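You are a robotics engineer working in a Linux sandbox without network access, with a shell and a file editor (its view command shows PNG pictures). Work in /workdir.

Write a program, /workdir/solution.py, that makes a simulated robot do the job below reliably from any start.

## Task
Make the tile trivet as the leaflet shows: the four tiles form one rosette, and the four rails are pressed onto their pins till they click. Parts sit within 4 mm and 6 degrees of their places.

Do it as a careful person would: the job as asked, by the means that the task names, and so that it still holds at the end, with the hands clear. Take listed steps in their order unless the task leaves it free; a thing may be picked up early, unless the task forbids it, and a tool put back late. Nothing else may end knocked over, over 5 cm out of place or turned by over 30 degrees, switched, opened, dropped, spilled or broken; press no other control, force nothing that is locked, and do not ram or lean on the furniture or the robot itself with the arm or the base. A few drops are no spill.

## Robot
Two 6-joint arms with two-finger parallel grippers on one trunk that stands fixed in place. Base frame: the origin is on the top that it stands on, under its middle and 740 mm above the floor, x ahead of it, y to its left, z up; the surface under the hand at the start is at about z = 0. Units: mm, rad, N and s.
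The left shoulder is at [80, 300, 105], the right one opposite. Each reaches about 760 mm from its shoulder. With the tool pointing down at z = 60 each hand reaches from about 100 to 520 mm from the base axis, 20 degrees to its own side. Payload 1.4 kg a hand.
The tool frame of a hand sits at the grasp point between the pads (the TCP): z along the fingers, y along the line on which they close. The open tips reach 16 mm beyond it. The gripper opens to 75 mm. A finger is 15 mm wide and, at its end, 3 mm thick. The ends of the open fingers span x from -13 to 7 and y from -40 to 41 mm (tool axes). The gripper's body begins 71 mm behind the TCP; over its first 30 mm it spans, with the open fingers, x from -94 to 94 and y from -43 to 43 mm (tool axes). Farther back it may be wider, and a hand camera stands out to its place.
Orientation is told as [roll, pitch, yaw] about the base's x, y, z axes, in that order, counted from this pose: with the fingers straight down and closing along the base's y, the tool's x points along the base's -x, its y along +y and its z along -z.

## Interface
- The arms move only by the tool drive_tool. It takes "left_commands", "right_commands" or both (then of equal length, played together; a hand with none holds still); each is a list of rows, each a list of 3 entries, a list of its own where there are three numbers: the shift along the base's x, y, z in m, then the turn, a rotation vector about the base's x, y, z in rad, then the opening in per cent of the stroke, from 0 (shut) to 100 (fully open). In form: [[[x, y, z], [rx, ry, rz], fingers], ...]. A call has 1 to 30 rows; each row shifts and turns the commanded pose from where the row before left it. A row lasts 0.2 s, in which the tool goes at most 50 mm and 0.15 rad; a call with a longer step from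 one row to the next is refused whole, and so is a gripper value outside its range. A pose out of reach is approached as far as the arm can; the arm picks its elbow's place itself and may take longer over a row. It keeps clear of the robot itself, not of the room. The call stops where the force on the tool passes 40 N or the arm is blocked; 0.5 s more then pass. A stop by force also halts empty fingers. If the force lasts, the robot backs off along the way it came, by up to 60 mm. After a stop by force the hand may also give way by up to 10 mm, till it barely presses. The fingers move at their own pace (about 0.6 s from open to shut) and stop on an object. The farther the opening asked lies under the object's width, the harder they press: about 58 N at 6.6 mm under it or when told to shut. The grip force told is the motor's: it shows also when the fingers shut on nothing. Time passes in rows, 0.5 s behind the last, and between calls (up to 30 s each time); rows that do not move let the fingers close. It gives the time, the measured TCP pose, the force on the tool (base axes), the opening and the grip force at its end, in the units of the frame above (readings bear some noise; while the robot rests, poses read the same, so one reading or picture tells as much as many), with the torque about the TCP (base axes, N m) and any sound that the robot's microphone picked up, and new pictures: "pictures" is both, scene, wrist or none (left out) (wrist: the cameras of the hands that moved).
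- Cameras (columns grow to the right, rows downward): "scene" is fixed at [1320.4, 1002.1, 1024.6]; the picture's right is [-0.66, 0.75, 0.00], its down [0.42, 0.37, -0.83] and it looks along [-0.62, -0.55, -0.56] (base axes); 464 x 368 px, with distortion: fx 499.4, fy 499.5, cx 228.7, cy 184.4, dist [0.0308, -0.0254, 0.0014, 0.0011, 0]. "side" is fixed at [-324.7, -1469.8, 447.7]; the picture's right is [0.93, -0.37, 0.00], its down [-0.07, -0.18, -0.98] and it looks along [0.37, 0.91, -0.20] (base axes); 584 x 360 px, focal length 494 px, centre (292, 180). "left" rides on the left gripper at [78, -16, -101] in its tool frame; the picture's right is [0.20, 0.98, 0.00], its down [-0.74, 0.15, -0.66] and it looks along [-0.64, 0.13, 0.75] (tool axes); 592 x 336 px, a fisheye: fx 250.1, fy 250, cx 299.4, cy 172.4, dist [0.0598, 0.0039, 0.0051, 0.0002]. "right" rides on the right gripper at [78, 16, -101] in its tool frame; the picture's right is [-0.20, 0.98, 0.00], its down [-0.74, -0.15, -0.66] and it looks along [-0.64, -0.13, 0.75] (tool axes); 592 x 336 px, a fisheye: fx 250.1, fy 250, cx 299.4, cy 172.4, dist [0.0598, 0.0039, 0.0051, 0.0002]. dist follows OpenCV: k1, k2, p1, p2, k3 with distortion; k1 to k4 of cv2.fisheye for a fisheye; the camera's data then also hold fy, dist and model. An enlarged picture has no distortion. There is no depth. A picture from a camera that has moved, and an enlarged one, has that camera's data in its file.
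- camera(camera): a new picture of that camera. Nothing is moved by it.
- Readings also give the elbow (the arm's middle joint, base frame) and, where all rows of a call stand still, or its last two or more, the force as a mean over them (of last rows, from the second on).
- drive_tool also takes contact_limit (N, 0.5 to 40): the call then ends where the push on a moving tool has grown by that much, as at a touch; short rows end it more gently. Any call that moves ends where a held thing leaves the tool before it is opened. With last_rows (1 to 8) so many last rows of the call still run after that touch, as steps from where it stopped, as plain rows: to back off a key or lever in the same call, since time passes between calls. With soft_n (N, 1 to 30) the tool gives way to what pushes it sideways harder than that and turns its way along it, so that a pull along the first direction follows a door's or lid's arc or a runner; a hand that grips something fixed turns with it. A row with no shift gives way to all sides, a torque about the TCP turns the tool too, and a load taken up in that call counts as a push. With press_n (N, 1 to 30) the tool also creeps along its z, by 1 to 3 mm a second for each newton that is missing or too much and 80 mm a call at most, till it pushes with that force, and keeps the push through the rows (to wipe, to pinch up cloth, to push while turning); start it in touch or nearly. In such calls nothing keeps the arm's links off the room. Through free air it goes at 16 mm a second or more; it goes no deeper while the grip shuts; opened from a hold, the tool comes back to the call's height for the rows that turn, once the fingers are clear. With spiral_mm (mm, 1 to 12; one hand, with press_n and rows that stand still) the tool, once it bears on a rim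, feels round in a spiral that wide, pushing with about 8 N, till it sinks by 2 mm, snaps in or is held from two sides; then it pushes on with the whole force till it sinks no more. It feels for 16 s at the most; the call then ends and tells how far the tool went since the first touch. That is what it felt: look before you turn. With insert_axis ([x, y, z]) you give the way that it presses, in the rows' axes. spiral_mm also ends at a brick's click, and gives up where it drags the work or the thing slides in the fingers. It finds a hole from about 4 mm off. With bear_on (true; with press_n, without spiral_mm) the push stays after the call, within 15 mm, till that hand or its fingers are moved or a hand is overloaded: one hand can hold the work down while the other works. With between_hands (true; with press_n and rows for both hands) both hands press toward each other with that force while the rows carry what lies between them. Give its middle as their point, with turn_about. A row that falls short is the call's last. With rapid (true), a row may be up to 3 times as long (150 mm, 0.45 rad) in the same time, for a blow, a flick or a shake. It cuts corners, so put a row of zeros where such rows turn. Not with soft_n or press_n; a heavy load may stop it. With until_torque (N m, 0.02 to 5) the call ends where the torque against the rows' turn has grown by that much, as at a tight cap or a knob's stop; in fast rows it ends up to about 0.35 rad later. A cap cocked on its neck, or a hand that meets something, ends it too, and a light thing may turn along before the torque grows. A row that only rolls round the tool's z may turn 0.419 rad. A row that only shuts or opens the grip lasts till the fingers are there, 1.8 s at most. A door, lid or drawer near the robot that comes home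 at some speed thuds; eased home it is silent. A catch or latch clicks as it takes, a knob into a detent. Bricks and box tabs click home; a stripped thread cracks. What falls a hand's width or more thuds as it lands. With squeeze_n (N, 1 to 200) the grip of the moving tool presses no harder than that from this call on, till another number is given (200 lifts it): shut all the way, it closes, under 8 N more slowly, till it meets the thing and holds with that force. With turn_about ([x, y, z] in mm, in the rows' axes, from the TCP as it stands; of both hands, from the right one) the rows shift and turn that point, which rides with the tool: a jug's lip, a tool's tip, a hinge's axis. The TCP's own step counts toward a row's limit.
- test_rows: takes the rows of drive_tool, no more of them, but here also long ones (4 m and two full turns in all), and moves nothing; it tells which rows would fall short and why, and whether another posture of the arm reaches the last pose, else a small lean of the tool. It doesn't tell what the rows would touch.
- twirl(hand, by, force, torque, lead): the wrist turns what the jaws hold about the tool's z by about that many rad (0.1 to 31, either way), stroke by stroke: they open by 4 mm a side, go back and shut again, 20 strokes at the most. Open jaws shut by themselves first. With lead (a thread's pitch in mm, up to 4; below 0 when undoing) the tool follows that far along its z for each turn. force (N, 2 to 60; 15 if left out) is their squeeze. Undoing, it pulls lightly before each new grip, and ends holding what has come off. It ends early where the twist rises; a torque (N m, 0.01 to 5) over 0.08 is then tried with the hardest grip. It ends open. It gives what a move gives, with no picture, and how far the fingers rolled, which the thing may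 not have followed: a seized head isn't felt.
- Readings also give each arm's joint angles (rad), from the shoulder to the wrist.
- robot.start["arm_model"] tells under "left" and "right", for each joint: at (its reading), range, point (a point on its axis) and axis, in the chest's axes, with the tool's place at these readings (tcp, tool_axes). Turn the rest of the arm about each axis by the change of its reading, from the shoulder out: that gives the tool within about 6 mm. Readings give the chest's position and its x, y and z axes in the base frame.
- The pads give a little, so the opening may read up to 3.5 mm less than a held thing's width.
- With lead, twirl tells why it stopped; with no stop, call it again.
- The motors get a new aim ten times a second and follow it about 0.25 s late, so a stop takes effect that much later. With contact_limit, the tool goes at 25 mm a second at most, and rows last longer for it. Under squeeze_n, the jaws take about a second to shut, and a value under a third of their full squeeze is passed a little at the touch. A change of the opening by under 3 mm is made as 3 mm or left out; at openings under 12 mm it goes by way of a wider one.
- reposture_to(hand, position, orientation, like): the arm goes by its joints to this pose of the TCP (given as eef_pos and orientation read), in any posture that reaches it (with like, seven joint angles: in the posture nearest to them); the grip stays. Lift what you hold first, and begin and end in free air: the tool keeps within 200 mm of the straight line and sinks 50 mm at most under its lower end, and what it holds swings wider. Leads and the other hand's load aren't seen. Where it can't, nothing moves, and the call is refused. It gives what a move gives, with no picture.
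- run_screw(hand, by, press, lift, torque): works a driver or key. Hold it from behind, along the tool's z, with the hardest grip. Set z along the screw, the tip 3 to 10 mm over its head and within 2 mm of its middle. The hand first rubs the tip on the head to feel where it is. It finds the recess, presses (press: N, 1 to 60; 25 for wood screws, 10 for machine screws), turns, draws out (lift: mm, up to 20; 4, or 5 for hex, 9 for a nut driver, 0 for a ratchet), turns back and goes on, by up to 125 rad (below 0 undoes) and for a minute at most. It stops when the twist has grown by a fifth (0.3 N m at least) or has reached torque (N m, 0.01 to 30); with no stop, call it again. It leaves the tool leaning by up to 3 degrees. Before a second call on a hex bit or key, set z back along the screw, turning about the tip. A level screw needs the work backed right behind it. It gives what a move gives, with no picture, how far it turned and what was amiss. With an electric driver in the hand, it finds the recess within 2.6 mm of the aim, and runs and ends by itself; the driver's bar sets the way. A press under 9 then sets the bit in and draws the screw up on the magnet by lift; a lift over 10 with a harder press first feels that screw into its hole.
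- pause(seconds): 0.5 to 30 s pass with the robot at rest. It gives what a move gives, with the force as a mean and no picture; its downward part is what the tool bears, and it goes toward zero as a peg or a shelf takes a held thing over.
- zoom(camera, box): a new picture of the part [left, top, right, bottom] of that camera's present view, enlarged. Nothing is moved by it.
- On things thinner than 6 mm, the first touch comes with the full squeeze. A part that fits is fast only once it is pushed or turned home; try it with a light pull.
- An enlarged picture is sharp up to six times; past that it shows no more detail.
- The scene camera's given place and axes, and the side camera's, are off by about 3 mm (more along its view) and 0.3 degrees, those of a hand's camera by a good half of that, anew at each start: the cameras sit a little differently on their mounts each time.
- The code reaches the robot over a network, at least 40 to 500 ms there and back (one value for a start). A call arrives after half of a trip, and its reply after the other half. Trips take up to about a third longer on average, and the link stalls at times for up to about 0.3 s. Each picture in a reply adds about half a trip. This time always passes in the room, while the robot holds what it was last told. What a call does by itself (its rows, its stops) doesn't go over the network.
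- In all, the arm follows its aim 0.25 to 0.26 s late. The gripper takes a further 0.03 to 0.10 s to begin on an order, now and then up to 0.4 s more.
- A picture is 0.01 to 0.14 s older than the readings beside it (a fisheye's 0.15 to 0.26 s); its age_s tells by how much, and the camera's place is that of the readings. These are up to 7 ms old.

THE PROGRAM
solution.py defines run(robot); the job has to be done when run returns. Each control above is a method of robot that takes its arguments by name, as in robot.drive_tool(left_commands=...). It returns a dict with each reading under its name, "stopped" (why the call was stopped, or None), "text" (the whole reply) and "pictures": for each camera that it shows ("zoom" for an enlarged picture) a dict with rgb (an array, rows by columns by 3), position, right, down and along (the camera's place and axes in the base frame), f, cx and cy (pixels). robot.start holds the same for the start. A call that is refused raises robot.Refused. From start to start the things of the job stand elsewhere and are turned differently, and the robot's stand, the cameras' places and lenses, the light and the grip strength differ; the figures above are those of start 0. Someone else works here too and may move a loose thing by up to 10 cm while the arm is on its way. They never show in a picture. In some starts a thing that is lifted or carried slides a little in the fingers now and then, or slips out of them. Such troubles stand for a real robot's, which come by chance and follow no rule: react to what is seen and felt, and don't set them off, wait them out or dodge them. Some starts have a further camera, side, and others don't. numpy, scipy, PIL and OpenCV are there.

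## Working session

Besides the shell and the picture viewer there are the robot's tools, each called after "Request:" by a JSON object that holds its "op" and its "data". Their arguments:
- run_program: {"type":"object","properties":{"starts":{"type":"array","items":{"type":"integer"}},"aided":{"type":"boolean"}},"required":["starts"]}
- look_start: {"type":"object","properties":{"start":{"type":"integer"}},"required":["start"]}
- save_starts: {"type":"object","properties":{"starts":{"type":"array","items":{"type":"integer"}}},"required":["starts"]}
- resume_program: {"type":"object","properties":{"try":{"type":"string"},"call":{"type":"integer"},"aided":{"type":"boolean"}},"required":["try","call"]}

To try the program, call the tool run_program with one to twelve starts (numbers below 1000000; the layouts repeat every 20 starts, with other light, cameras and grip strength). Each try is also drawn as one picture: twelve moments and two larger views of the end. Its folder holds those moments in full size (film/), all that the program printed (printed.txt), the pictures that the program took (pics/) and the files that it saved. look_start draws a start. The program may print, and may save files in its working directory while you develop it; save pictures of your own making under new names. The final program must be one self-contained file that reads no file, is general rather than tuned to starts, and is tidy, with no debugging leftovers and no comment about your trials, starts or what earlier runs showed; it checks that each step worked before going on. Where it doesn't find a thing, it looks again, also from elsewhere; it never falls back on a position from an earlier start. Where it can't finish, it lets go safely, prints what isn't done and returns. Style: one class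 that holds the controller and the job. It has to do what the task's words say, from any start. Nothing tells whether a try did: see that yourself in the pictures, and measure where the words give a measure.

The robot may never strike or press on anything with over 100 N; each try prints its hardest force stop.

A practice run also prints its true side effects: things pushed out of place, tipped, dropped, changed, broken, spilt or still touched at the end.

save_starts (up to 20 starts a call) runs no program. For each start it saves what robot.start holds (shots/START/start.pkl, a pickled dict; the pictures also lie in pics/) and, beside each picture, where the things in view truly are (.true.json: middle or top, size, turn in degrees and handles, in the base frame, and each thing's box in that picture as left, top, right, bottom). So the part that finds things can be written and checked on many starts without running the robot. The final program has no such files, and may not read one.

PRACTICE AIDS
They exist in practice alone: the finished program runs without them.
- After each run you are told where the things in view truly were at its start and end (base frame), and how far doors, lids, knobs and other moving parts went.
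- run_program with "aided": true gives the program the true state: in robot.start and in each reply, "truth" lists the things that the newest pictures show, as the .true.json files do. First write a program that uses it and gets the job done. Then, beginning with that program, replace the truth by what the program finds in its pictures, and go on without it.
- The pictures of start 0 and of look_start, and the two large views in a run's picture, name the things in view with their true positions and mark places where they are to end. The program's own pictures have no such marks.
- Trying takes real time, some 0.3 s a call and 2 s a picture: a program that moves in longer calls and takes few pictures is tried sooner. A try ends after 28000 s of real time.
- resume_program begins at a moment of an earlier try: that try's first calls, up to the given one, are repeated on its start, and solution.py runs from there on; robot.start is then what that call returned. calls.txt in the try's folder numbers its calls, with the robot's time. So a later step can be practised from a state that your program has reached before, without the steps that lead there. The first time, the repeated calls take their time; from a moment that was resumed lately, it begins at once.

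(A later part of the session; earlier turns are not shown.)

```bash
cd /workdir; python3 - <<'E'
import pickle,json,glob
for i in range(20):
    s=pickle.load(open(f'shots/{i}/start.pkl','rb'))
    print('==',i,s['left_eef_pos'],s['right_eef_pos'],s['chest position'],[ (c,p['rgb'].shape[:2],p['f'],p.get('model')) for c,p in s['pictures'].items()], s['pictures']['scene']['position'])
    t=json.load(open(f'shots/{i}/pics/000_scene.true.json'))
    for th in t['things']:
        if th['centre'][2]>-50: print('   ',th['name'],th['centre'],th['size'],th['yaw'],th['tilt'],th['foot_top_z'])
E
```

```text
== 0 [396.1, 296.5, 112.6] [395.2, -297.2, 121.3] [-0.0, 0.1, 105.0] [('scene', (368, 464), 499.4, 'radial'), ('right', (336, 592), 250.1, 'fisheye'), ('left', (336, 592), 250.1, 'fisheye'), ('side', (360, 584), 494.5, None)] [1320.4 1002.1 1024.6]
    trivet base [385.0, 93.0, 11.0] [165.0, 165.0, 22.0] -94.0 0 [0.0, 22.0]
    patterned tile [233.0, 377.0, 11.0] [58.0, 58.0, 10.0] 121.0 9 [0.0, 22.0]
    patterned tile [239.0, 259.0, 14.0] [58.0, 58.0, 10.0] 131.0 13 [0.0, 28.0]
    patterned tile [417.0, 437.0, 13.0] [58.0, 58.0, 10.0] -57.0 12 [0.0, 26.0]
    patterned tile [405.0, 297.0, 15.0] [58.0, 58.0, 10.0] -3.0 0 [10.0, 20.0]
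    long rail [399.0, -169.0, 17.0] [163.0, 22.0, 13.0] -81.0 0 [10.0, 23.0]
    short rail [230.0, -113.0, 17.0] [22.0, 117.0, 13.0] 115.0 0 [10.0, 23.0]
    long rail [355.0, -254.0, 17.0] [163.0, 22.0, 13.0] -89.0 0 [10.0, 23.0]
    short rail [225.0, -263.0, 17.0] [22.0, 117.0, 13.0] 145.0 0 [10.0, 23.0]
    tile board [355.0, 334.0, 5.0] [200.0, 200.0, 10.0] -97.0 0 [0.0, 10.0]
    rail board [315.0, -182.0, 5.0] [200.0, 260.0, 10.0] -81.0 0 [0.0, 10.0]
    jar carrier [575.0, -263.0, 16.0] [184.0, 184.0, 31.0] -90.0 0 [0.0, 31.0]
    trivet leaflet [587.0, 71.0, 133.0] [420.0, 193.0, 265.0] -90.0 0 [0.0, 265.0]
== 1 [395.5, 296.4, 110.5] [397.5, -296.8, 118.2] [-0.2, 0.1, 104.9] [('scene', (368, 464), 442.0, 'radial'), ('right', (336, 592), 250.1, 'fisheye'), ('left', (336, 592), 250.1, 'fisheye'), ('side', (360, 584), 494.5, None)] [   2.  -662.5  639.3]
    trivet base [296.0, 56.0, 11.0] [165.0, 165.0, 22.0] -164.0 0 [0.0, 22.0]
    patterned tile [274.0, 390.0, 15.0] [58.0, 58.0, 10.0] -124.0 0 [10.0, 20.0]
    patterned tile [239.0, 296.0, 15.0] [58.0, 58.0, 10.0] -155.0 0 [10.0, 20.0]
    patterned tile [463.0, 416.0, 15.0] [58.0, 58.0, 10.0] 18.0 0 [10.0, 20.0]
    patterned tile [407.0, 256.0, 15.0] [58.0, 58.0, 10.0] -49.0 0 [10.0, 20.0]
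    long rail [439.0, -137.0, 17.0] [163.0, 22.0, 13.0] 94.0 0 [10.0, 23.0]
    short rail [297.0, -191.0, 17.0] [22.0, 117.0, 13.0] 4.0 0 [10.0, 23.0]
    long rail [348.0, -218.0, 17.0] [163.0, 22.0, 13.0] -81.0 0 [10.0, 23.0]
    short rail [219.0, -257.0, 17.0] [22.0, 117.0, 13.0] 126.0 0 [10.0, 23.0]
    tile board [350.0, 355.0, 5.0] [200.0, 200.0, 10.0] -106.0 0 [0.0, 10.0]
    rail board [326.0, -189.0, 5.0] [200.0, 260.0, 10.0] -86.0 0 [0.0, 10.0]
    jar carrier [575.0, -263.0, 16.0] [184.0, 184.0, 31.0] -90.0 0 [0.0, 31.0]
    trivet leaflet [590.0, 78.0, 133.0] [420.0, 193.0, 265.0] -90.0 0 [0.0, 265.0]
== 2 [397.8, 296.8, 103.4] [396.3, -296.7, 119.4] [0.0, 0.0, 105.1] [('scene', (368, 464), 466.5, 'radial'), ('right', (336, 592), 250.1, 'fisheye'), ('left', (336, 592), 250.1, 'fisheye'), ('side', (360, 584), 430.0, None)] [-194.8 -393.2  797.9]
    trivet base [275.0, 133.0, 11.0] [165.0, 165.0, 22.0] -52.0 0 [0.0, 22.0]
    patterned tile [265.0, 482.0, 15.0] [58.0, 58.0, 10.0] -156.0 15 [0.0, 29.0]
    patterned tile [222.0, 314.0, 11.0] [58.0, 58.0, 10.0] -29.0 9 [0.0, 22.0]
    patterned tile [363.0, 436.0, 15.0] [58.0, 58.0, 10.0] 6.0 0 [10.0, 20.0]
    patterned tile [418.0, 347.0, 15.0] [58.0, 58.0, 10.0] 53.0 0 [10.0, 20.0]
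    long rail [415.0, -123.0, 17.0] [163.0, 22.0, 13.0] -89.0 0 [10.0, 23.0]
    short rail [264.0, -94.0, 17.0] [22.0, 117.0, 13.0] -157.0 0 [10.0, 23.0]
    long rail [358.0, -124.0, 17.0] [163.0, 22.0, 13.0] -89.0 0 [10.0, 23.0]
    short rail [154.0, -164.0, 12.0] [22.0, 117.0, 13.0] 100.0 5 [0.0, 24.0]
    tile board [345.0, 383.0, 5.0] [200.0, 200.0, 10.0] -87.0 0 [0.0, 10.0]
    rail board [330.0, -124.0, 5.0] [200.0, 260.0, 10.0] -89.0 0 [0.0, 10.0]
    jar carrier [575.0, -213.0, 16.0] [184.0, 184.0, 31.0] -90.0 0 [0.0, 31.0]
    trivet leaflet [577.0, 138.0, 133.0] [420.0, 193.0, 265.0] -90.0 0 [0.0, 265.0]
== 3 [393.0, 296.8, 111.5] [397.1, -296.9, 118.7] [0.1, -0.2, 105.0] [('scene', (368, 464), 362.7, 'radial'), ('right', (336, 592), 250.1, 'fisheye'), ('left', (336, 592), 250.1, 'fisheye'), ('side', (360, 584), 480.6, None)] [ 624.4 -534.6  774.5]
    trivet base [333.0, -14.0, 11.0] [165.0, 165.0, 22.0] 70.0 0 [0.0, 22.0]
    patterned tile [468.0, 265.0, 5.0] [58.0, 58.0, 10.0] 78.0 0 [0.0, 10.0]
    patterned tile [206.0, 213.0, 10.0] [58.0, 58.0, 10.0] 178.0 11 [0.0, 21.0]
    patterned tile [342.0, 328.0, 15.0] [58.0, 58.0, 10.0] 56.0 0 [10.0, 20.0]
    patterned tile [444.0, 179.0, 12.0] [58.0, 58.0, 10.0] 170.0 12 [0.0, 24.0]
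    long rail [417.0, -278.0, 17.0] [163.0, 22.0, 13.0] -93.0 0 [10.0, 23.0]
    short rail [303.0, -271.0, 17.0] [22.0, 117.0, 13.0] -3.0 0 [10.0, 23.0]
    long rail [360.0, -274.0, 17.0] [163.0, 22.0, 13.0] -93.0 0 [10.0, 23.0]
    short rail [208.0, -351.0, 17.0] [22.0, 117.0, 13.0] 128.0 0 [10.0, 23.0]
    rail board [332.0, -273.0, 5.0] [200.0, 260.0, 10.0] -93.0 0 [0.0, 10.0]
    tile board [332.0, 239.0, 5.0] [200.0, 200.0, 10.0] -91.0 0 [0.0, 10.0]
    jar carrier [575.0, -363.0, 16.0] [184.0, 184.0, 31.0] -90.0 0 [0.0, 31.0]
    trivet leaflet [595.0, -23.0, 133.0] [420.0, 193.0, 265.0] -90.0 0 [0.0, 265.0]
== 4 [398.6, 296.4, 108.9] [397.5, -296.8, 116.8] [-0.1, 0.1, 105.0] [('scene', (368, 464), 459.9, 'radial'), ('right', (336, 592), 250.1, 'fisheye'), ('left', (336, 592), 250.1, 'fisheye'), ('side', (360, 584), 494.5, None)] [-192.9 -498.4  713.9]
    trivet base [303.0, 123.0, 11.0] [165.0, 165.0, 22.0] 170.0 0 [0.0, 22.0]
    patterned tile [319.0, 404.0, 15.0] [58.0, 58.0, 10.0] -167.0 0 [10.0, 20.0]
    patterned tile [197.0, 394.0, 5.0] [58.0, 58.0, 10.0] -35.0 0 [0.0, 10.0]
    patterned tile [400.0, 478.0, 15.0] [58.0, 58.0, 10.0] -153.0 0 [10.0, 20.0]
    patterned tile [293.0, 291.0, 15.0] [58.0, 58.0, 10.0] -140.0 0 [10.0, 20.0]
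    long rail [420.0, -123.0, 17.0] [163.0, 22.0, 13.0] -90.0 0 [10.0, 23.0]
    short rail [306.0, -123.0, 17.0] [22.0, 117.0, 13.0] 0.0 0 [10.0, 23.0]
    long rail [363.0, -123.0, 17.0] [163.0, 22.0, 13.0] -90.0 0 [10.0, 23.0]
    short rail [195.0, -137.0, 15.0] [22.0, 117.0, 13.0] -80.0 8 [0.0, 30.0]
    tile board [358.0, 378.0, 5.0] [200.0, 200.0, 10.0] -85.0 0 [0.0, 10.0]
    rail board [335.0, -123.0, 5.0] [200.0, 260.0, 10.0] -90.0 0 [0.0, 10.0]
    jar carrier [575.0, -213.0, 16.0] [184.0, 184.0, 31.0] -90.0 0 [0.0, 31.0]
    trivet leaflet [598.0, 144.0, 133.0] [420.0, 193.0, 265.0] -91.0 0 [0.0, 265.0]
== 5 [396.2, 296.8, 112.1] [394.3, -296.4, 120.6] [-0.0, -0.1, 105.0] [('scene', (368, 464), 454.9, 'radial'), ('right', (336, 592), 250.1, 'fisheye'), ('left', (336, 592), 250.1, 'fisheye'), ('side', (360, 584), 494.5, None)] [ -87.2 -289.4  921.4]
    trivet base [307.0, 123.0, 11.0] [165.0, 165.0, 22.0] -150.0 0 [0.0, 22.0]
    patterned tile [441.0, 375.0, 14.0] [58.0, 58.0, 10.0] 66.0 13 [0.0, 27.0]
    patterned tile [296.0, 314.0, 15.0] [58.0, 58.0, 10.0] 89.0 0 [10.0, 20.0]
    patterned tile [397.0, 487.0, 13.0] [58.0, 58.0, 10.0] 10.0 13 [0.0, 26.0]
    patterned tile [373.0, 285.0, 15.0] [58.0, 58.0, 10.0] 180.0 0 [10.0, 20.0]
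    long rail [381.0, -177.0, 17.0] [163.0, 22.0, 13.0] 87.0 0 [10.0, 23.0]
    short rail [253.0, -97.0, 17.0] [22.0, 117.0, 13.0] -3.0 0 [10.0, 23.0]
    long rail [311.0, -181.0, 17.0] [163.0, 22.0, 13.0] -92.0 0 [10.0, 23.0]
    short rail [156.0, -135.0, 14.0] [22.0, 117.0, 13.0] -112.0 7 [0.0, 28.0]
    tile board [335.0, 377.0, 5.0] [200.0, 200.0, 10.0] -90.0 0 [0.0, 10.0]
    rail board [308.0, -144.0, 5.0] [200.0, 260.0, 10.0] -91.0 0 [0.0, 10.0]
    jar carrier [575.0, -213.0, 16.0] [184.0, 184.0, 31.0] -90.0 0 [0.0, 31.0]
    trivet leaflet [595.0, 127.0, 133.0] [420.0, 193.0, 265.0] -90.0 0 [0.0, 265.0]
== 6 [398.7, 296.2, 112.7] [397.2, -296.3, 119.0] [-0.1, 0.1, 105.1] [('scene', (368, 464), 499.4, 'radial'), ('right', (336, 592), 250.1, 'fisheye'), ('left', (336, 592), 250.1, 'fisheye'), ('side', (360, 584), 494.5, None)] [-350.  -850.6  971.6]
    trivet base [269.0, -46.0, 11.0] [165.0, 165.0, 22.0] 70.0 0 [0.0, 22.0]
    patterned tile [207.0, 284.0, 10.0] [58.0, 58.0, 10.0] 154.0 10 [0.0, 20.0]
    patterned tile [204.0, 173.0, 11.0] [58.0, 58.0, 10.0] -125.0 8 [0.0, 21.0]
    patterned tile [464.0, 223.0, 11.0] [58.0, 58.0, 10.0] 5.0 10 [0.0, 21.0]
    patterned tile [321.0, 154.0, 15.0] [58.0, 58.0, 10.0] -82.0 0 [10.0, 20.0]
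    long rail [423.0, -351.0, 17.0] [163.0, 22.0, 13.0] 88.0 0 [10.0, 23.0]
    short rail [299.0, -229.0, 17.0] [22.0, 117.0, 13.0] -10.0 0 [10.0, 23.0]
    long rail [209.0, -285.0, 17.0] [163.0, 22.0, 13.0] -88.0 0 [10.0, 23.0]
    short rail [284.0, -421.0, 17.0] [22.0, 117.0, 13.0] -155.0 0 [10.0, 23.0]
    rail board [335.0, -323.0, 5.0] [200.0, 260.0, 10.0] -90.0 0 [0.0, 10.0]
    tile board [335.0, 189.0, 5.0] [200.0, 200.0, 10.0] -94.0 0 [0.0, 10.0]
    jar carrier [575.0, -413.0, 16.0] [184.0, 184.0, 31.0] -90.0 0 [0.0, 31.0]
    trivet leaflet [585.0, -89.0, 133.0] [420.0, 193.0, 265.0] -88.0 0 [0.0, 265.0]
== 7 [397.2, 296.7, 110.1] [396.9, -296.6, 118.2] [0.2, -0.1, 105.0] [('scene', (368, 464), 499.4, 'radial'), ('right', (336, 592), 250.1, 'fisheye'), ('left', (336, 592), 250.1, 'fisheye'), ('side', (360, 584), 494.5, None)] [-156.4 -624.7 1144.5]
    trivet base [294.0, 144.0, 11.0] [165.0, 165.0, 22.0] 96.0 0 [0.0, 22.0]
    patterned tile [255.0, 477.0, 15.0] [58.0, 58.0, 10.0] -68.0 0 [10.0, 20.0]
    patterned tile [199.0, 374.0, 10.0] [58.0, 58.0, 10.0] 146.0 7 [0.0, 21.0]
    patterned tile [446.0, 449.0, 12.0] [58.0, 58.0, 10.0] -127.0 10 [0.0, 24.0]
    patterned tile [321.0, 335.0, 15.0] [58.0, 58.0, 10.0] -165.0 0 [10.0, 20.0]
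    long rail [400.0, -49.0, 17.0] [163.0, 22.0, 13.0] -58.0 0 [10.0, 23.0]
    short rail [264.0, -51.0, 17.0] [22.0, 117.0, 13.0] -13.0 0 [10.0, 23.0]
    long rail [364.0, -221.0, 17.0] [163.0, 22.0, 13.0] 93.0 0 [10.0, 23.0]
    short rail [163.0, -118.0, 7.0] [22.0, 117.0, 13.0] 2.0 0 [0.0, 13.0]
    tile board [335.0, 392.0, 5.0] [200.0, 200.0, 10.0] -85.0 0 [0.0, 10.0]
    rail board [335.0, -123.0, 5.0] [200.0, 260.0, 10.0] -90.0 0 [0.0, 10.0]
    jar carrier [575.0, -213.0, 16.0] [184.0, 184.0, 31.0] -90.0 0 [0.0, 31.0]
    trivet leaflet [597.0, 140.0, 133.0] [420.0, 193.0, 265.0] -90.0 0 [0.0, 265.0]
== 8 [237.4, 607.6, 108.6] [396.8, -297.3, 119.0] [0.1, 0.1, 105.0] [('scene', (368, 464), 452.9, 'radial'), ('right', (336, 592), 250.1, 'fisheye'), ('left', (336, 592), 250.1, 'fisheye'), ('side', (360, 584), 494.5, None)] [-105.3 -291.2  937. ]
    trivet base [364.0, 118.0, 11.0] [165.0, 165.0, 22.0] 110.0 0 [0.0, 22.0]
    patterned tile [207.0, 482.0, 5.0] [58.0, 58.0, 10.0] 104.0 0 [0.0, 10.0]
    patterned tile [195.0, 364.0, 5.0] [58.0, 58.0, 10.0] 176.0 0 [0.0, 10.0]
    patterned tile [473.0, 389.0, 10.0] [58.0, 58.0, 10.0] 79.0 10 [0.0, 21.0]
    patterned tile [428.0, 317.0, 15.0] [58.0, 58.0, 10.0] -13.0 0 [10.0, 20.0]
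    long rail [412.0, -139.0, 17.0] [163.0, 22.0, 13.0] 87.0 0 [10.0, 23.0]
    short rail [304.0, -115.0, 17.0] [22.0, 117.0, 13.0] 2.0 0 [10.0, 23.0]
    long rail [361.0, -114.0, 17.0] [163.0, 22.0, 13.0] -88.0 0 [10.0, 23.0]
    short rail [192.0, -147.0, 15.0] [22.0, 117.0, 13.0] 87.0 8 [0.0, 30.0]
    rail board [333.0, -115.0, 5.0] [200.0, 260.0, 10.0] -88.0 0 [0.0, 10.0]
    jar carrier [575.0, -213.0, 16.0] [184.0, 184.0, 31.0] -90.0 0 [0.0, 31.0]
    tile board [346.0, 394.0, 5.0] [200.0, 200.0, 10.0] -96.0 0 [0.0, 10.0]
== 9 [397.4, 296.4, 109.9] [397.8, -297.2, 117.8] [-0.0, -0.0, 105.0] [('scene', (368, 464), 499.4, 'radial'), ('right', (336, 592), 250.1, 'fisheye'), ('left', (336, 592), 250.1, 'fisheye'), ('side', (360, 584), 494.5, None)] [1109.7 -207.2 1014.6]
    trivet base [245.0, -8.0, 11.0] [165.0, 165.0, 22.0] -90.0 0 [0.0, 22.0]
    patterned tile [213.0, 363.0, 12.0] [58.0, 58.0, 10.0] -172.0 13 [0.0, 24.0]
    patterned tile [243.0, 235.0, 15.0] [58.0, 58.0, 10.0] -61.0 0 [10.0, 20.0]
    patterned tile [330.0, 314.0, 15.0] [58.0, 58.0, 10.0] -93.0 0 [10.0, 20.0]
    patterned tile [474.0, 313.0, 5.0] [58.0, 58.0, 10.0] 88.0 0 [0.0, 10.0]
    long rail [420.0, -223.0, 17.0] [163.0, 22.0, 13.0] -90.0 0 [10.0, 23.0]
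    short rail [317.0, -170.0, 17.0] [22.0, 117.0, 13.0] 168.0 0 [10.0, 23.0]
    long rail [375.0, -191.0, 17.0] [163.0, 22.0, 13.0] -85.0 0 [10.0, 23.0]
    short rail [189.0, -252.0, 11.0] [22.0, 117.0, 13.0] 115.0 90 [0.0, 22.0]
    tile board [331.0, 264.0, 5.0] [200.0, 200.0, 10.0] -88.0 0 [0.0, 10.0]
    rail board [335.0, -223.0, 5.0] [200.0, 260.0, 10.0] -90.0 0 [0.0, 10.0]
    jar carrier [575.0, -313.0, 16.0] [184.0, 184.0, 31.0] -90.0 0 [0.0, 31.0]
    trivet leaflet [594.0, 35.0, 133.0] [420.0, 193.0, 265.0] -88.0 0 [0.0, 265.0]
== 10 [396.8, 296.6, 110.6] [397.3, -297.3, 118.4] [-0.1, -0.2, 105.1] [('scene', (368, 464), 499.4, 'radial'), ('right', (336, 592), 250.1, 'fisheye'), ('left', (336, 592), 250.1, 'fisheye'), ('side', (360, 584), 494.5, None)] [-446.6 -973.5 1223.9]
    trivet base [374.0, 148.0, 11.0] [165.0, 165.0, 22.0] 176.0 0 [0.0, 22.0]
    patterned tile [121.0, 455.0, 5.0] [58.0, 58.0, 10.0] -178.0 0 [0.0, 10.0]
    patterned tile [276.0, 409.0, 15.0] [58.0, 58.0, 10.0] -176.0 0 [10.0, 20.0]
    patterned tile [443.0, 476.0, 12.0] [58.0, 58.0, 10.0] -92.0 14 [0.0, 24.0]
    patterned tile [365.0, 347.0, 15.0] [58.0, 58.0, 10.0] 13.0 0 [10.0, 20.0]
    long rail [417.0, -123.0, 17.0] [163.0, 22.0, 13.0] -89.0 0 [10.0, 23.0]
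    short rail [348.0, -222.0, 17.0] [22.0, 117.0, 13.0] -24.0 0 [10.0, 23.0]
    long rail [374.0, -64.0, 17.0] [163.0, 22.0, 13.0] 86.0 0 [10.0, 23.0]
    short rail [208.0, -151.0, 17.0] [22.0, 117.0, 13.0] -29.0 0 [10.0, 23.0]
    tile board [332.0, 397.0, 5.0] [200.0, 200.0, 10.0] -89.0 0 [0.0, 10.0]
    rail board [332.0, -125.0, 5.0] [200.0, 260.0, 10.0] -89.0 0 [0.0, 10.0]
    jar carrier [575.0, -213.0, 16.0] [184.0, 184.0, 31.0] -90.0 0 [0.0, 31.0]
    trivet leaflet [594.0, 122.0, 133.0] [420.0, 193.0, 265.0] -91.0 0 [0.0, 265.0]
== 11 [397.2, 296.7, 110.3] [397.4, -296.6, 119.1] [-0.1, -0.1, 104.8] [('scene', (368, 464), 463.2, 'radial'), ('right', (336, 592), 250.1, 'fisheye'), ('left', (336, 592), 250.1, 'fisheye'), ('side', (360, 584), 494.5, None)] [904.6  44.6 779.7]
    trivet base [336.0, 33.0, 11.0] [165.0, 165.0, 22.0] -72.0 0 [0.0, 22.0]
    patterned tile [461.0, 304.0, 11.0] [58.0, 58.0, 10.0] 1.0 11 [0.0, 21.0]
    patterned tile [238.0, 260.0, 15.0] [58.0, 58.0, 10.0] 0.0 0 [10.0, 20.0]
    patterned tile [233.0, 346.0, 14.0] [58.0, 58.0, 10.0] -38.0 13 [0.0, 28.0]
    patterned tile [422.0, 213.0, 15.0] [58.0, 58.0, 10.0] -90.0 0 [10.0, 20.0]
    long rail [374.0, -280.0, 17.0] [163.0, 22.0, 13.0] -71.0 0 [10.0, 23.0]
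    short rail [482.0, -144.0, 11.0] [22.0, 117.0, 13.0] 4.0 90 [0.0, 22.0]
    long rail [252.0, -126.0, 17.0] [163.0, 22.0, 13.0] 176.0 0 [10.0, 23.0]
    short rail [249.0, -223.0, 17.0] [22.0, 117.0, 13.0] 0.0 0 [10.0, 23.0]
    tile board [334.0, 259.0, 5.0] [200.0, 200.0, 10.0] -92.0 0 [0.0, 10.0]
    rail board [335.0, -223.0, 5.0] [200.0, 260.0, 10.0] -90.0 0 [0.0, 10.0]
    jar carrier [575.0, -313.0, 16.0] [184.0, 184.0, 31.0] -90.0 0 [0.0, 31.0]
    trivet leaflet [595.0, 27.0, 133.0] [420.0, 193.0, 265.0] -90.0 0 [0.0, 265.0]
== 12 [397.0, 296.7, 120.8] [398.5, -296.9, 126.1] [0.0, -0.0, 104.9] [('scene', (368, 464), 499.4, 'radial'), ('right', (336, 592), 250.1, 'fisheye'), ('left', (336, 592), 250.1, 'fisheye'), ('side', (360, 584), 408.4, None)] [-191.  -704.9 1121.4]
    trivet base [281.0, 62.0, 11.0] [165.0, 165.0, 22.0] -111.0 0 [0.0, 22.0]
    patterned tile [280.0, 415.0, 15.0] [58.0, 58.0, 10.0] 177.0 0 [10.0, 20.0]
    patterned tile [206.0, 227.0, 10.0] [58.0, 58.0, 10.0] -104.0 9 [0.0, 21.0]
    patterned tile [464.0, 414.0, 11.0] [58.0, 58.0, 10.0] 72.0 9 [0.0, 21.0]
    patterned tile [403.0, 239.0, 15.0] [58.0, 58.0, 10.0] 166.0 0 [10.0, 20.0]
    long rail [400.0, -261.0, 17.0] [163.0, 22.0, 13.0] -110.0 0 [10.0, 23.0]
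    short rail [210.0, -99.0, 17.0] [22.0, 117.0, 13.0] 84.0 0 [10.0, 23.0]
    long rail [338.0, -203.0, 17.0] [163.0, 22.0, 13.0] -96.0 0 [10.0, 23.0]
    short rail [163.0, -195.0, 14.0] [22.0, 117.0, 13.0] 46.0 8 [0.0, 28.0]
    tile board [335.0, 327.0, 5.0] [200.0, 200.0, 10.0] -90.0 0 [0.0, 10.0]
    rail board [310.0, -200.0, 5.0] [200.0, 260.0, 10.0] -96.0 0 [0.0, 10.0]
    jar carrier [575.0, -263.0, 16.0] [184.0, 184.0, 31.0] -90.0 0 [0.0, 31.0]
    trivet leaflet [600.0, 107.0, 133.0] [420.0, 193.0, 265.0] -89.0 0 [0.0, 265.0]
== 13 [397.8, 296.5, 110.5] [394.9, -297.3, 122.1] [0.1, 0.1, 105.2] [('scene', (368, 464), 499.4, 'radial'), ('right', (336, 592), 250.1, 'fisheye'), ('left', (336, 592), 250.1, 'fisheye'), ('side', (360, 584), 477.9, None)] [ 989.  -559.6  994.1]
    trivet base [377.0, -48.0, 11.0] [165.0, 165.0, 22.0] 16.0 0 [0.0, 22.0]
    patterned tile [197.0, 232.0, 15.0] [58.0, 58.0, 10.0] 134.0 0 [10.0, 20.0]
    patterned tile [202.0, 123.0, 11.0] [58.0, 58.0, 10.0] 122.0 9 [0.0, 21.0]
    patterned tile [315.0, 224.0, 15.0] [58.0, 58.0, 10.0] 150.0 0 [10.0, 20.0]
    patterned tile [420.0, 138.0, 14.0] [58.0, 58.0, 10.0] 26.0 15 [0.0, 27.0]
    long rail [413.0, -300.0, 17.0] [163.0, 22.0, 13.0] -89.0 0 [10.0, 23.0]
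    short rail [314.0, -378.0, 17.0] [22.0, 117.0, 13.0] -172.0 0 [10.0, 23.0]
    long rail [356.0, -302.0, 17.0] [163.0, 22.0, 13.0] -89.0 0 [10.0, 23.0]
    short rail [214.0, -320.0, 17.0] [22.0, 117.0, 13.0] 34.0 0 [10.0, 23.0]
    rail board [328.0, -303.0, 5.0] [200.0, 260.0, 10.0] -89.0 0 [0.0, 10.0]
    tile board [306.0, 214.0, 5.0] [200.0, 200.0, 10.0] -72.0 0 [0.0, 10.0]
    jar carrier [575.0, -363.0, 16.0] [184.0, 184.0, 31.0] -90.0 0 [0.0, 31.0]
    trivet leaflet [596.0, -16.0, 133.0] [420.0, 193.0, 265.0] -91.0 0 [0.0, 265.0]
== 14 [396.8, 297.1, 112.2] [395.0, -296.9, 121.0] [-0.1, -0.0, 105.0] [('scene', (368, 464), 431.6, 'radial'), ('right', (336, 592), 250.1, 'fisheye'), ('left', (336, 592), 250.1, 'fisheye'), ('side', (360, 584), 494.5, None)] [-281.9 -436.4  672.4]
    trivet base [378.0, 119.0, 11.0] [165.0, 165.0, 22.0] -9.0 0 [0.0, 22.0]
    patterned tile [317.0, 422.0, 15.0] [58.0, 58.0, 10.0] 179.0 0 [10.0, 20.0]
    patterned tile [292.0, 311.0, 15.0] [58.0, 58.0, 10.0] 11.0 0 [10.0, 20.0]
    patterned tile [202.0, 313.0, 5.0] [58.0, 58.0, 10.0] -173.0 0 [0.0, 10.0]
    patterned tile [430.0, 298.0, 15.0] [58.0, 58.0, 10.0] -18.0 0 [10.0, 20.0]
    long rail [426.0, -159.0, 17.0] [163.0, 22.0, 13.0] 78.0 0 [10.0, 23.0]
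    short rail [204.0, -57.0, 17.0] [22.0, 117.0, 13.0] 54.0 0 [10.0, 23.0]
    long rail [296.0, -198.0, 17.0] [163.0, 22.0, 13.0] 104.0 0 [10.0, 23.0]
    short rail [203.0, -206.0, 17.0] [22.0, 117.0, 13.0] 31.0 0 [10.0, 23.0]
    tile board [343.0, 400.0, 5.0] [200.0, 200.0, 10.0] -92.0 0 [0.0, 10.0]
    rail board [326.0, -147.0, 5.0] [200.0, 260.0, 10.0] -89.0 0 [0.0, 10.0]
    jar carrier [575.0, -213.0, 16.0] [184.0, 184.0, 31.0] -90.0 0 [0.0, 31.0]
    trivet leaflet [598.0, 126.0, 133.0] [420.0, 193.0, 265.0] -90.0 0 [0.0, 265.0]
== 15 [395.7, 296.5, 110.8] [397.5, -296.8, 118.6] [-0.1, 0.1, 104.9] [('scene', (368, 464), 465.5, 'radial'), ('right', (336, 592), 250.1, 'fisheye'), ('left', (336, 592), 250.1, 'fisheye'), ('side', (360, 584), 494.5, None)] [  27.3 -453.   854.2]
    trivet base [326.0, 141.0, 11.0] [165.0, 165.0, 22.0] -169.0 0 [0.0, 22.0]
    patterned tile [290.0, 293.0, 15.0] [58.0, 58.0, 10.0] 80.0 0 [10.0, 20.0]
    patterned tile [403.0, 329.0, 15.0] [58.0, 58.0, 10.0] 0.0 0 [10.0, 20.0]
    patterned tile [370.0, 440.0, 15.0] [58.0, 58.0, 10.0] 5.0 0 [10.0, 20.0]
    patterned tile [219.0, 429.0, 10.0] [58.0, 58.0, 10.0] -146.0 8 [0.0, 21.0]
    long rail [214.0, -67.0, 17.0] [163.0, 22.0, 13.0] 104.0 0 [10.0, 23.0]
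    short rail [350.0, -43.0, 17.0] [22.0, 117.0, 13.0] 106.0 0 [10.0, 23.0]
    long rail [386.0, -155.0, 17.0] [163.0, 22.0, 13.0] 50.0 0 [10.0, 23.0]
    short rail [171.0, -176.0, 14.0] [22.0, 117.0, 13.0] 92.0 7 [0.0, 27.0]
    tile board [356.0, 361.0, 5.0] [200.0, 200.0, 10.0] -89.0 0 [0.0, 10.0]
    trivet leaflet [578.0, 170.0, 133.0] [420.0, 193.0, 265.0] -88.0 0 [0.0, 265.0]
    jar carrier [575.0, -213.0, 16.0] [184.0, 184.0, 31.0] -90.0 0 [0.0, 31.0]
    rail board [323.0, -117.0, 5.0] [200.0, 260.0, 10.0] -88.0 0 [0.0, 10.0]
== 16 [395.3, 297.6, 112.7] [397.9, -296.7, 117.9] [-0.0, 0.1, 105.2] [('scene', (368, 464), 499.4, 'radial'), ('right', (336, 592), 250.1, 'fisheye'), ('left', (336, 592), 250.1, 'fisheye'), ('side', (360, 584), 493.5, None)] [-381.1 -931.6 1355.2]
    trivet base [319.0, -16.0, 11.0] [165.0, 165.0, 22.0] 89.0 0 [0.0, 22.0]
    patterned tile [196.0, 281.0, 10.0] [58.0, 58.0, 10.0] 63.0 8 [0.0, 20.0]
    patterned tile [263.0, 167.0, 14.0] [58.0, 58.0, 10.0] 37.0 12 [0.0, 27.0]
    patterned tile [364.0, 365.0, 15.0] [58.0, 58.0, 10.0] -98.0 0 [10.0, 20.0]
    patterned tile [364.0, 212.0, 15.0] [58.0, 58.0, 10.0] -35.0 0 [10.0, 20.0]
    long rail [409.0, -260.0, 17.0] [163.0, 22.0, 13.0] -92.0 0 [10.0, 23.0]
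    short rail [306.0, -220.0, 17.0] [22.0, 117.0, 13.0] -1.0 0 [10.0, 23.0]
    long rail [363.0, -220.0, 17.0] [163.0, 22.0, 13.0] -91.0 0 [10.0, 23.0]
    short rail [214.0, -223.0, 17.0] [22.0, 117.0, 13.0] -178.0 0 [10.0, 23.0]
    tile board [333.0, 278.0, 5.0] [200.0, 200.0, 10.0] -87.0 0 [0.0, 10.0]
    rail board [335.0, -220.0, 5.0] [200.0, 260.0, 10.0] -91.0 0 [0.0, 10.0]
    jar carrier [575.0, -313.0, 16.0] [184.0, 184.0, 31.0] -90.0 0 [0.0, 31.0]
    trivet leaflet [586.0, 14.0, 133.0] [420.0, 193.0, 265.0] -90.0 0 [0.0, 265.0]
== 17 [395.4, 296.5, 113.4] [397.8, -296.4, 117.6] [-0.1, -0.0, 105.1] [('scene', (368, 464), 403.7, 'radial'), ('right', (336, 592), 250.1, 'fisheye'), ('left', (336, 592), 250.1, 'fisheye'), ('side', (360, 584), 494.5, None)] [-283.7 -452.4  712.8]
    trivet base [245.0, 104.0, 11.0] [165.0, 165.0, 22.0] -91.0 0 [0.0, 22.0]
    patterned tile [465.0, 428.0, 5.0] [58.0, 58.0, 10.0] 82.0 0 [0.0, 10.0]
    patterned tile [294.0, 260.0, 15.0] [58.0, 58.0, 10.0] 11.0 0 [10.0, 20.0]
    patterned tile [222.0, 429.0, 15.0] [58.0, 58.0, 10.0] 53.0 14 [0.0, 30.0]
    patterned tile [201.0, 324.0, 10.0] [58.0, 58.0, 10.0] -99.0 9 [0.0, 21.0]
    long rail [420.0, -173.0, 17.0] [163.0, 22.0, 13.0] -90.0 0 [10.0, 23.0]
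    short rail [296.0, -110.0, 17.0] [22.0, 117.0, 13.0] 172.0 0 [10.0, 23.0]
    long rail [363.0, -173.0, 17.0] [163.0, 22.0, 13.0] -90.0 0 [10.0, 23.0]
    short rail [162.0, -194.0, 7.0] [22.0, 117.0, 13.0] -28.0 0 [0.0, 13.0]
    tile board [330.0, 338.0, 5.0] [200.0, 200.0, 10.0] -86.0 0 [0.0, 10.0]
    rail board [335.0, -173.0, 5.0] [200.0, 260.0, 10.0] -90.0 0 [0.0, 10.0]
    jar carrier [575.0, -263.0, 16.0] [184.0, 184.0, 31.0] -90.0 0 [0.0, 31.0]
    trivet leaflet [584.0, 91.0, 133.0] [420.0, 193.0, 265.0] -88.0 0 [0.0, 265.0]
== 18 [396.2, 296.8, 110.2] [396.9, -297.0, 118.7] [-0.0, 0.0, 105.0] [('scene', (368, 464), 463.5, 'radial'), ('right', (336, 592), 250.1, 'fisheye'), ('left', (336, 592), 250.1, 'fisheye'), ('side', (360, 584), 494.5, None)] [-108.7 -507.8  801.2]
    trivet base [345.0, -3.0, 11.0] [165.0, 165.0, 22.0] 89.0 0 [0.0, 22.0]
    patterned tile [301.0, 342.0, 15.0] [58.0, 58.0, 10.0] 115.0 0 [10.0, 20.0]
    patterned tile [225.0, 200.0, 13.0] [58.0, 58.0, 10.0] 131.0 11 [0.0, 25.0]
    patterned tile [344.0, 215.0, 15.0] [58.0, 58.0, 10.0] -75.0 0 [10.0, 20.0]
    patterned tile [444.0, 223.0, 14.0] [58.0, 58.0, 10.0] -89.0 17 [0.0, 27.0]
    long rail [412.0, -233.0, 17.0] [163.0, 22.0, 13.0] -84.0 0 [10.0, 23.0]
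    short rail [299.0, -244.0, 17.0] [22.0, 117.0, 13.0] 6.0 0 [10.0, 23.0]
    long rail [342.0, -278.0, 17.0] [163.0, 22.0, 13.0] 99.0 0 [10.0, 23.0]
    short rail [172.0, -218.0, 13.0] [22.0, 117.0, 13.0] -135.0 9 [0.0, 26.0]
    tile board [338.0, 261.0, 5.0] [200.0, 200.0, 10.0] -90.0 0 [0.0, 10.0]
    rail board [328.0, -241.0, 5.0] [200.0, 260.0, 10.0] -84.0 0 [0.0, 10.0]
    jar carrier [575.0, -313.0, 16.0] [184.0, 184.0, 31.0] -90.0 0 [0.0, 31.0]
    trivet leaflet [595.0, 27.0, 133.0] [420.0, 193.0, 265.0] -90.0 0 [0.0, 265.0]
== 19 [397.9, 296.4, 100.9] [397.2, -296.4, 119.0] [-0.0, -0.1, 105.0] [('scene', (368, 464), 499.4, 'radial'), ('right', (336, 592), 250.1, 'fisheye'), ('left', (336, 592), 250.1, 'fisheye'), ('side', (360, 584), 494.5, None)] [-388.9 -623.5  976.3]
    trivet base [357.0, 52.0, 11.0] [165.0, 165.0, 22.0] 94.0 0 [0.0, 22.0]
    patterned tile [299.0, 375.0, 13.0] [58.0, 58.0, 10.0] -80.0 15 [0.0, 27.0]
    patterned tile [350.0, 233.0, 15.0] [58.0, 58.0, 10.0] -98.0 0 [10.0, 20.0]
    patterned tile [453.0, 356.0, 11.0] [58.0, 58.0, 10.0] 95.0 12 [0.0, 23.0]
    patterned tile [431.0, 203.0, 15.0] [58.0, 58.0, 10.0] 3.0 0 [10.0, 20.0]
    long rail [411.0, -228.0, 17.0] [163.0, 22.0, 13.0] -93.0 0 [10.0, 23.0]
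    short rail [279.0, -132.0, 17.0] [22.0, 117.0, 13.0] -166.0 0 [10.0, 23.0]
    long rail [354.0, -225.0, 17.0] [163.0, 22.0, 13.0] -93.0 0 [10.0, 23.0]
    short rail [196.0, -240.0, 17.0] [22.0, 117.0, 13.0] -62.0 0 [10.0, 23.0]
    tile board [339.0, 271.0, 5.0] [200.0, 200.0, 10.0] -88.0 0 [0.0, 10.0]
    rail board [326.0, -224.0, 5.0] [200.0, 260.0, 10.0] -93.0 0 [0.0, 10.0]
    jar carrier [575.0, -313.0, 16.0] [184.0, 184.0, 31.0] -90.0 0 [0.0, 31.0]
    trivet leaflet [593.0, 33.0, 133.0] [420.0, 193.0, 265.0] -92.0 0 [0.0, 265.0]
```

```bash
cd /workdir; mkdir -p v; python3 - <<'E'
import pickle,cv2,numpy as np
for c in ['scene','left','right']:
  for g in range(2):
    ims=[]
    for i in range(g*10,g*10+10):
        s=pickle.load(open(f'shots/{i}/start.pkl','rb'))
        im=cv2.cvtColor(s['pictures'][c]['rgb'],cv2.COLOR_RGB2BGR)
        im=cv2.resize(im,(592,400) if c=='scene' else (592,336))
        cv2.putText(im,str(i),(5,25),0,0.9,(0,0,255),2)
        ims.append(im)
    while len(ims)%3: ims.append(ims[0]*0)
    cv2.imwrite(f'v/{c}{g}.jpg',np.vstack([np.hstack(ims[k:k+3]) for k in range(0,len(ims),3)]))
E
```

```text
(no output)
```

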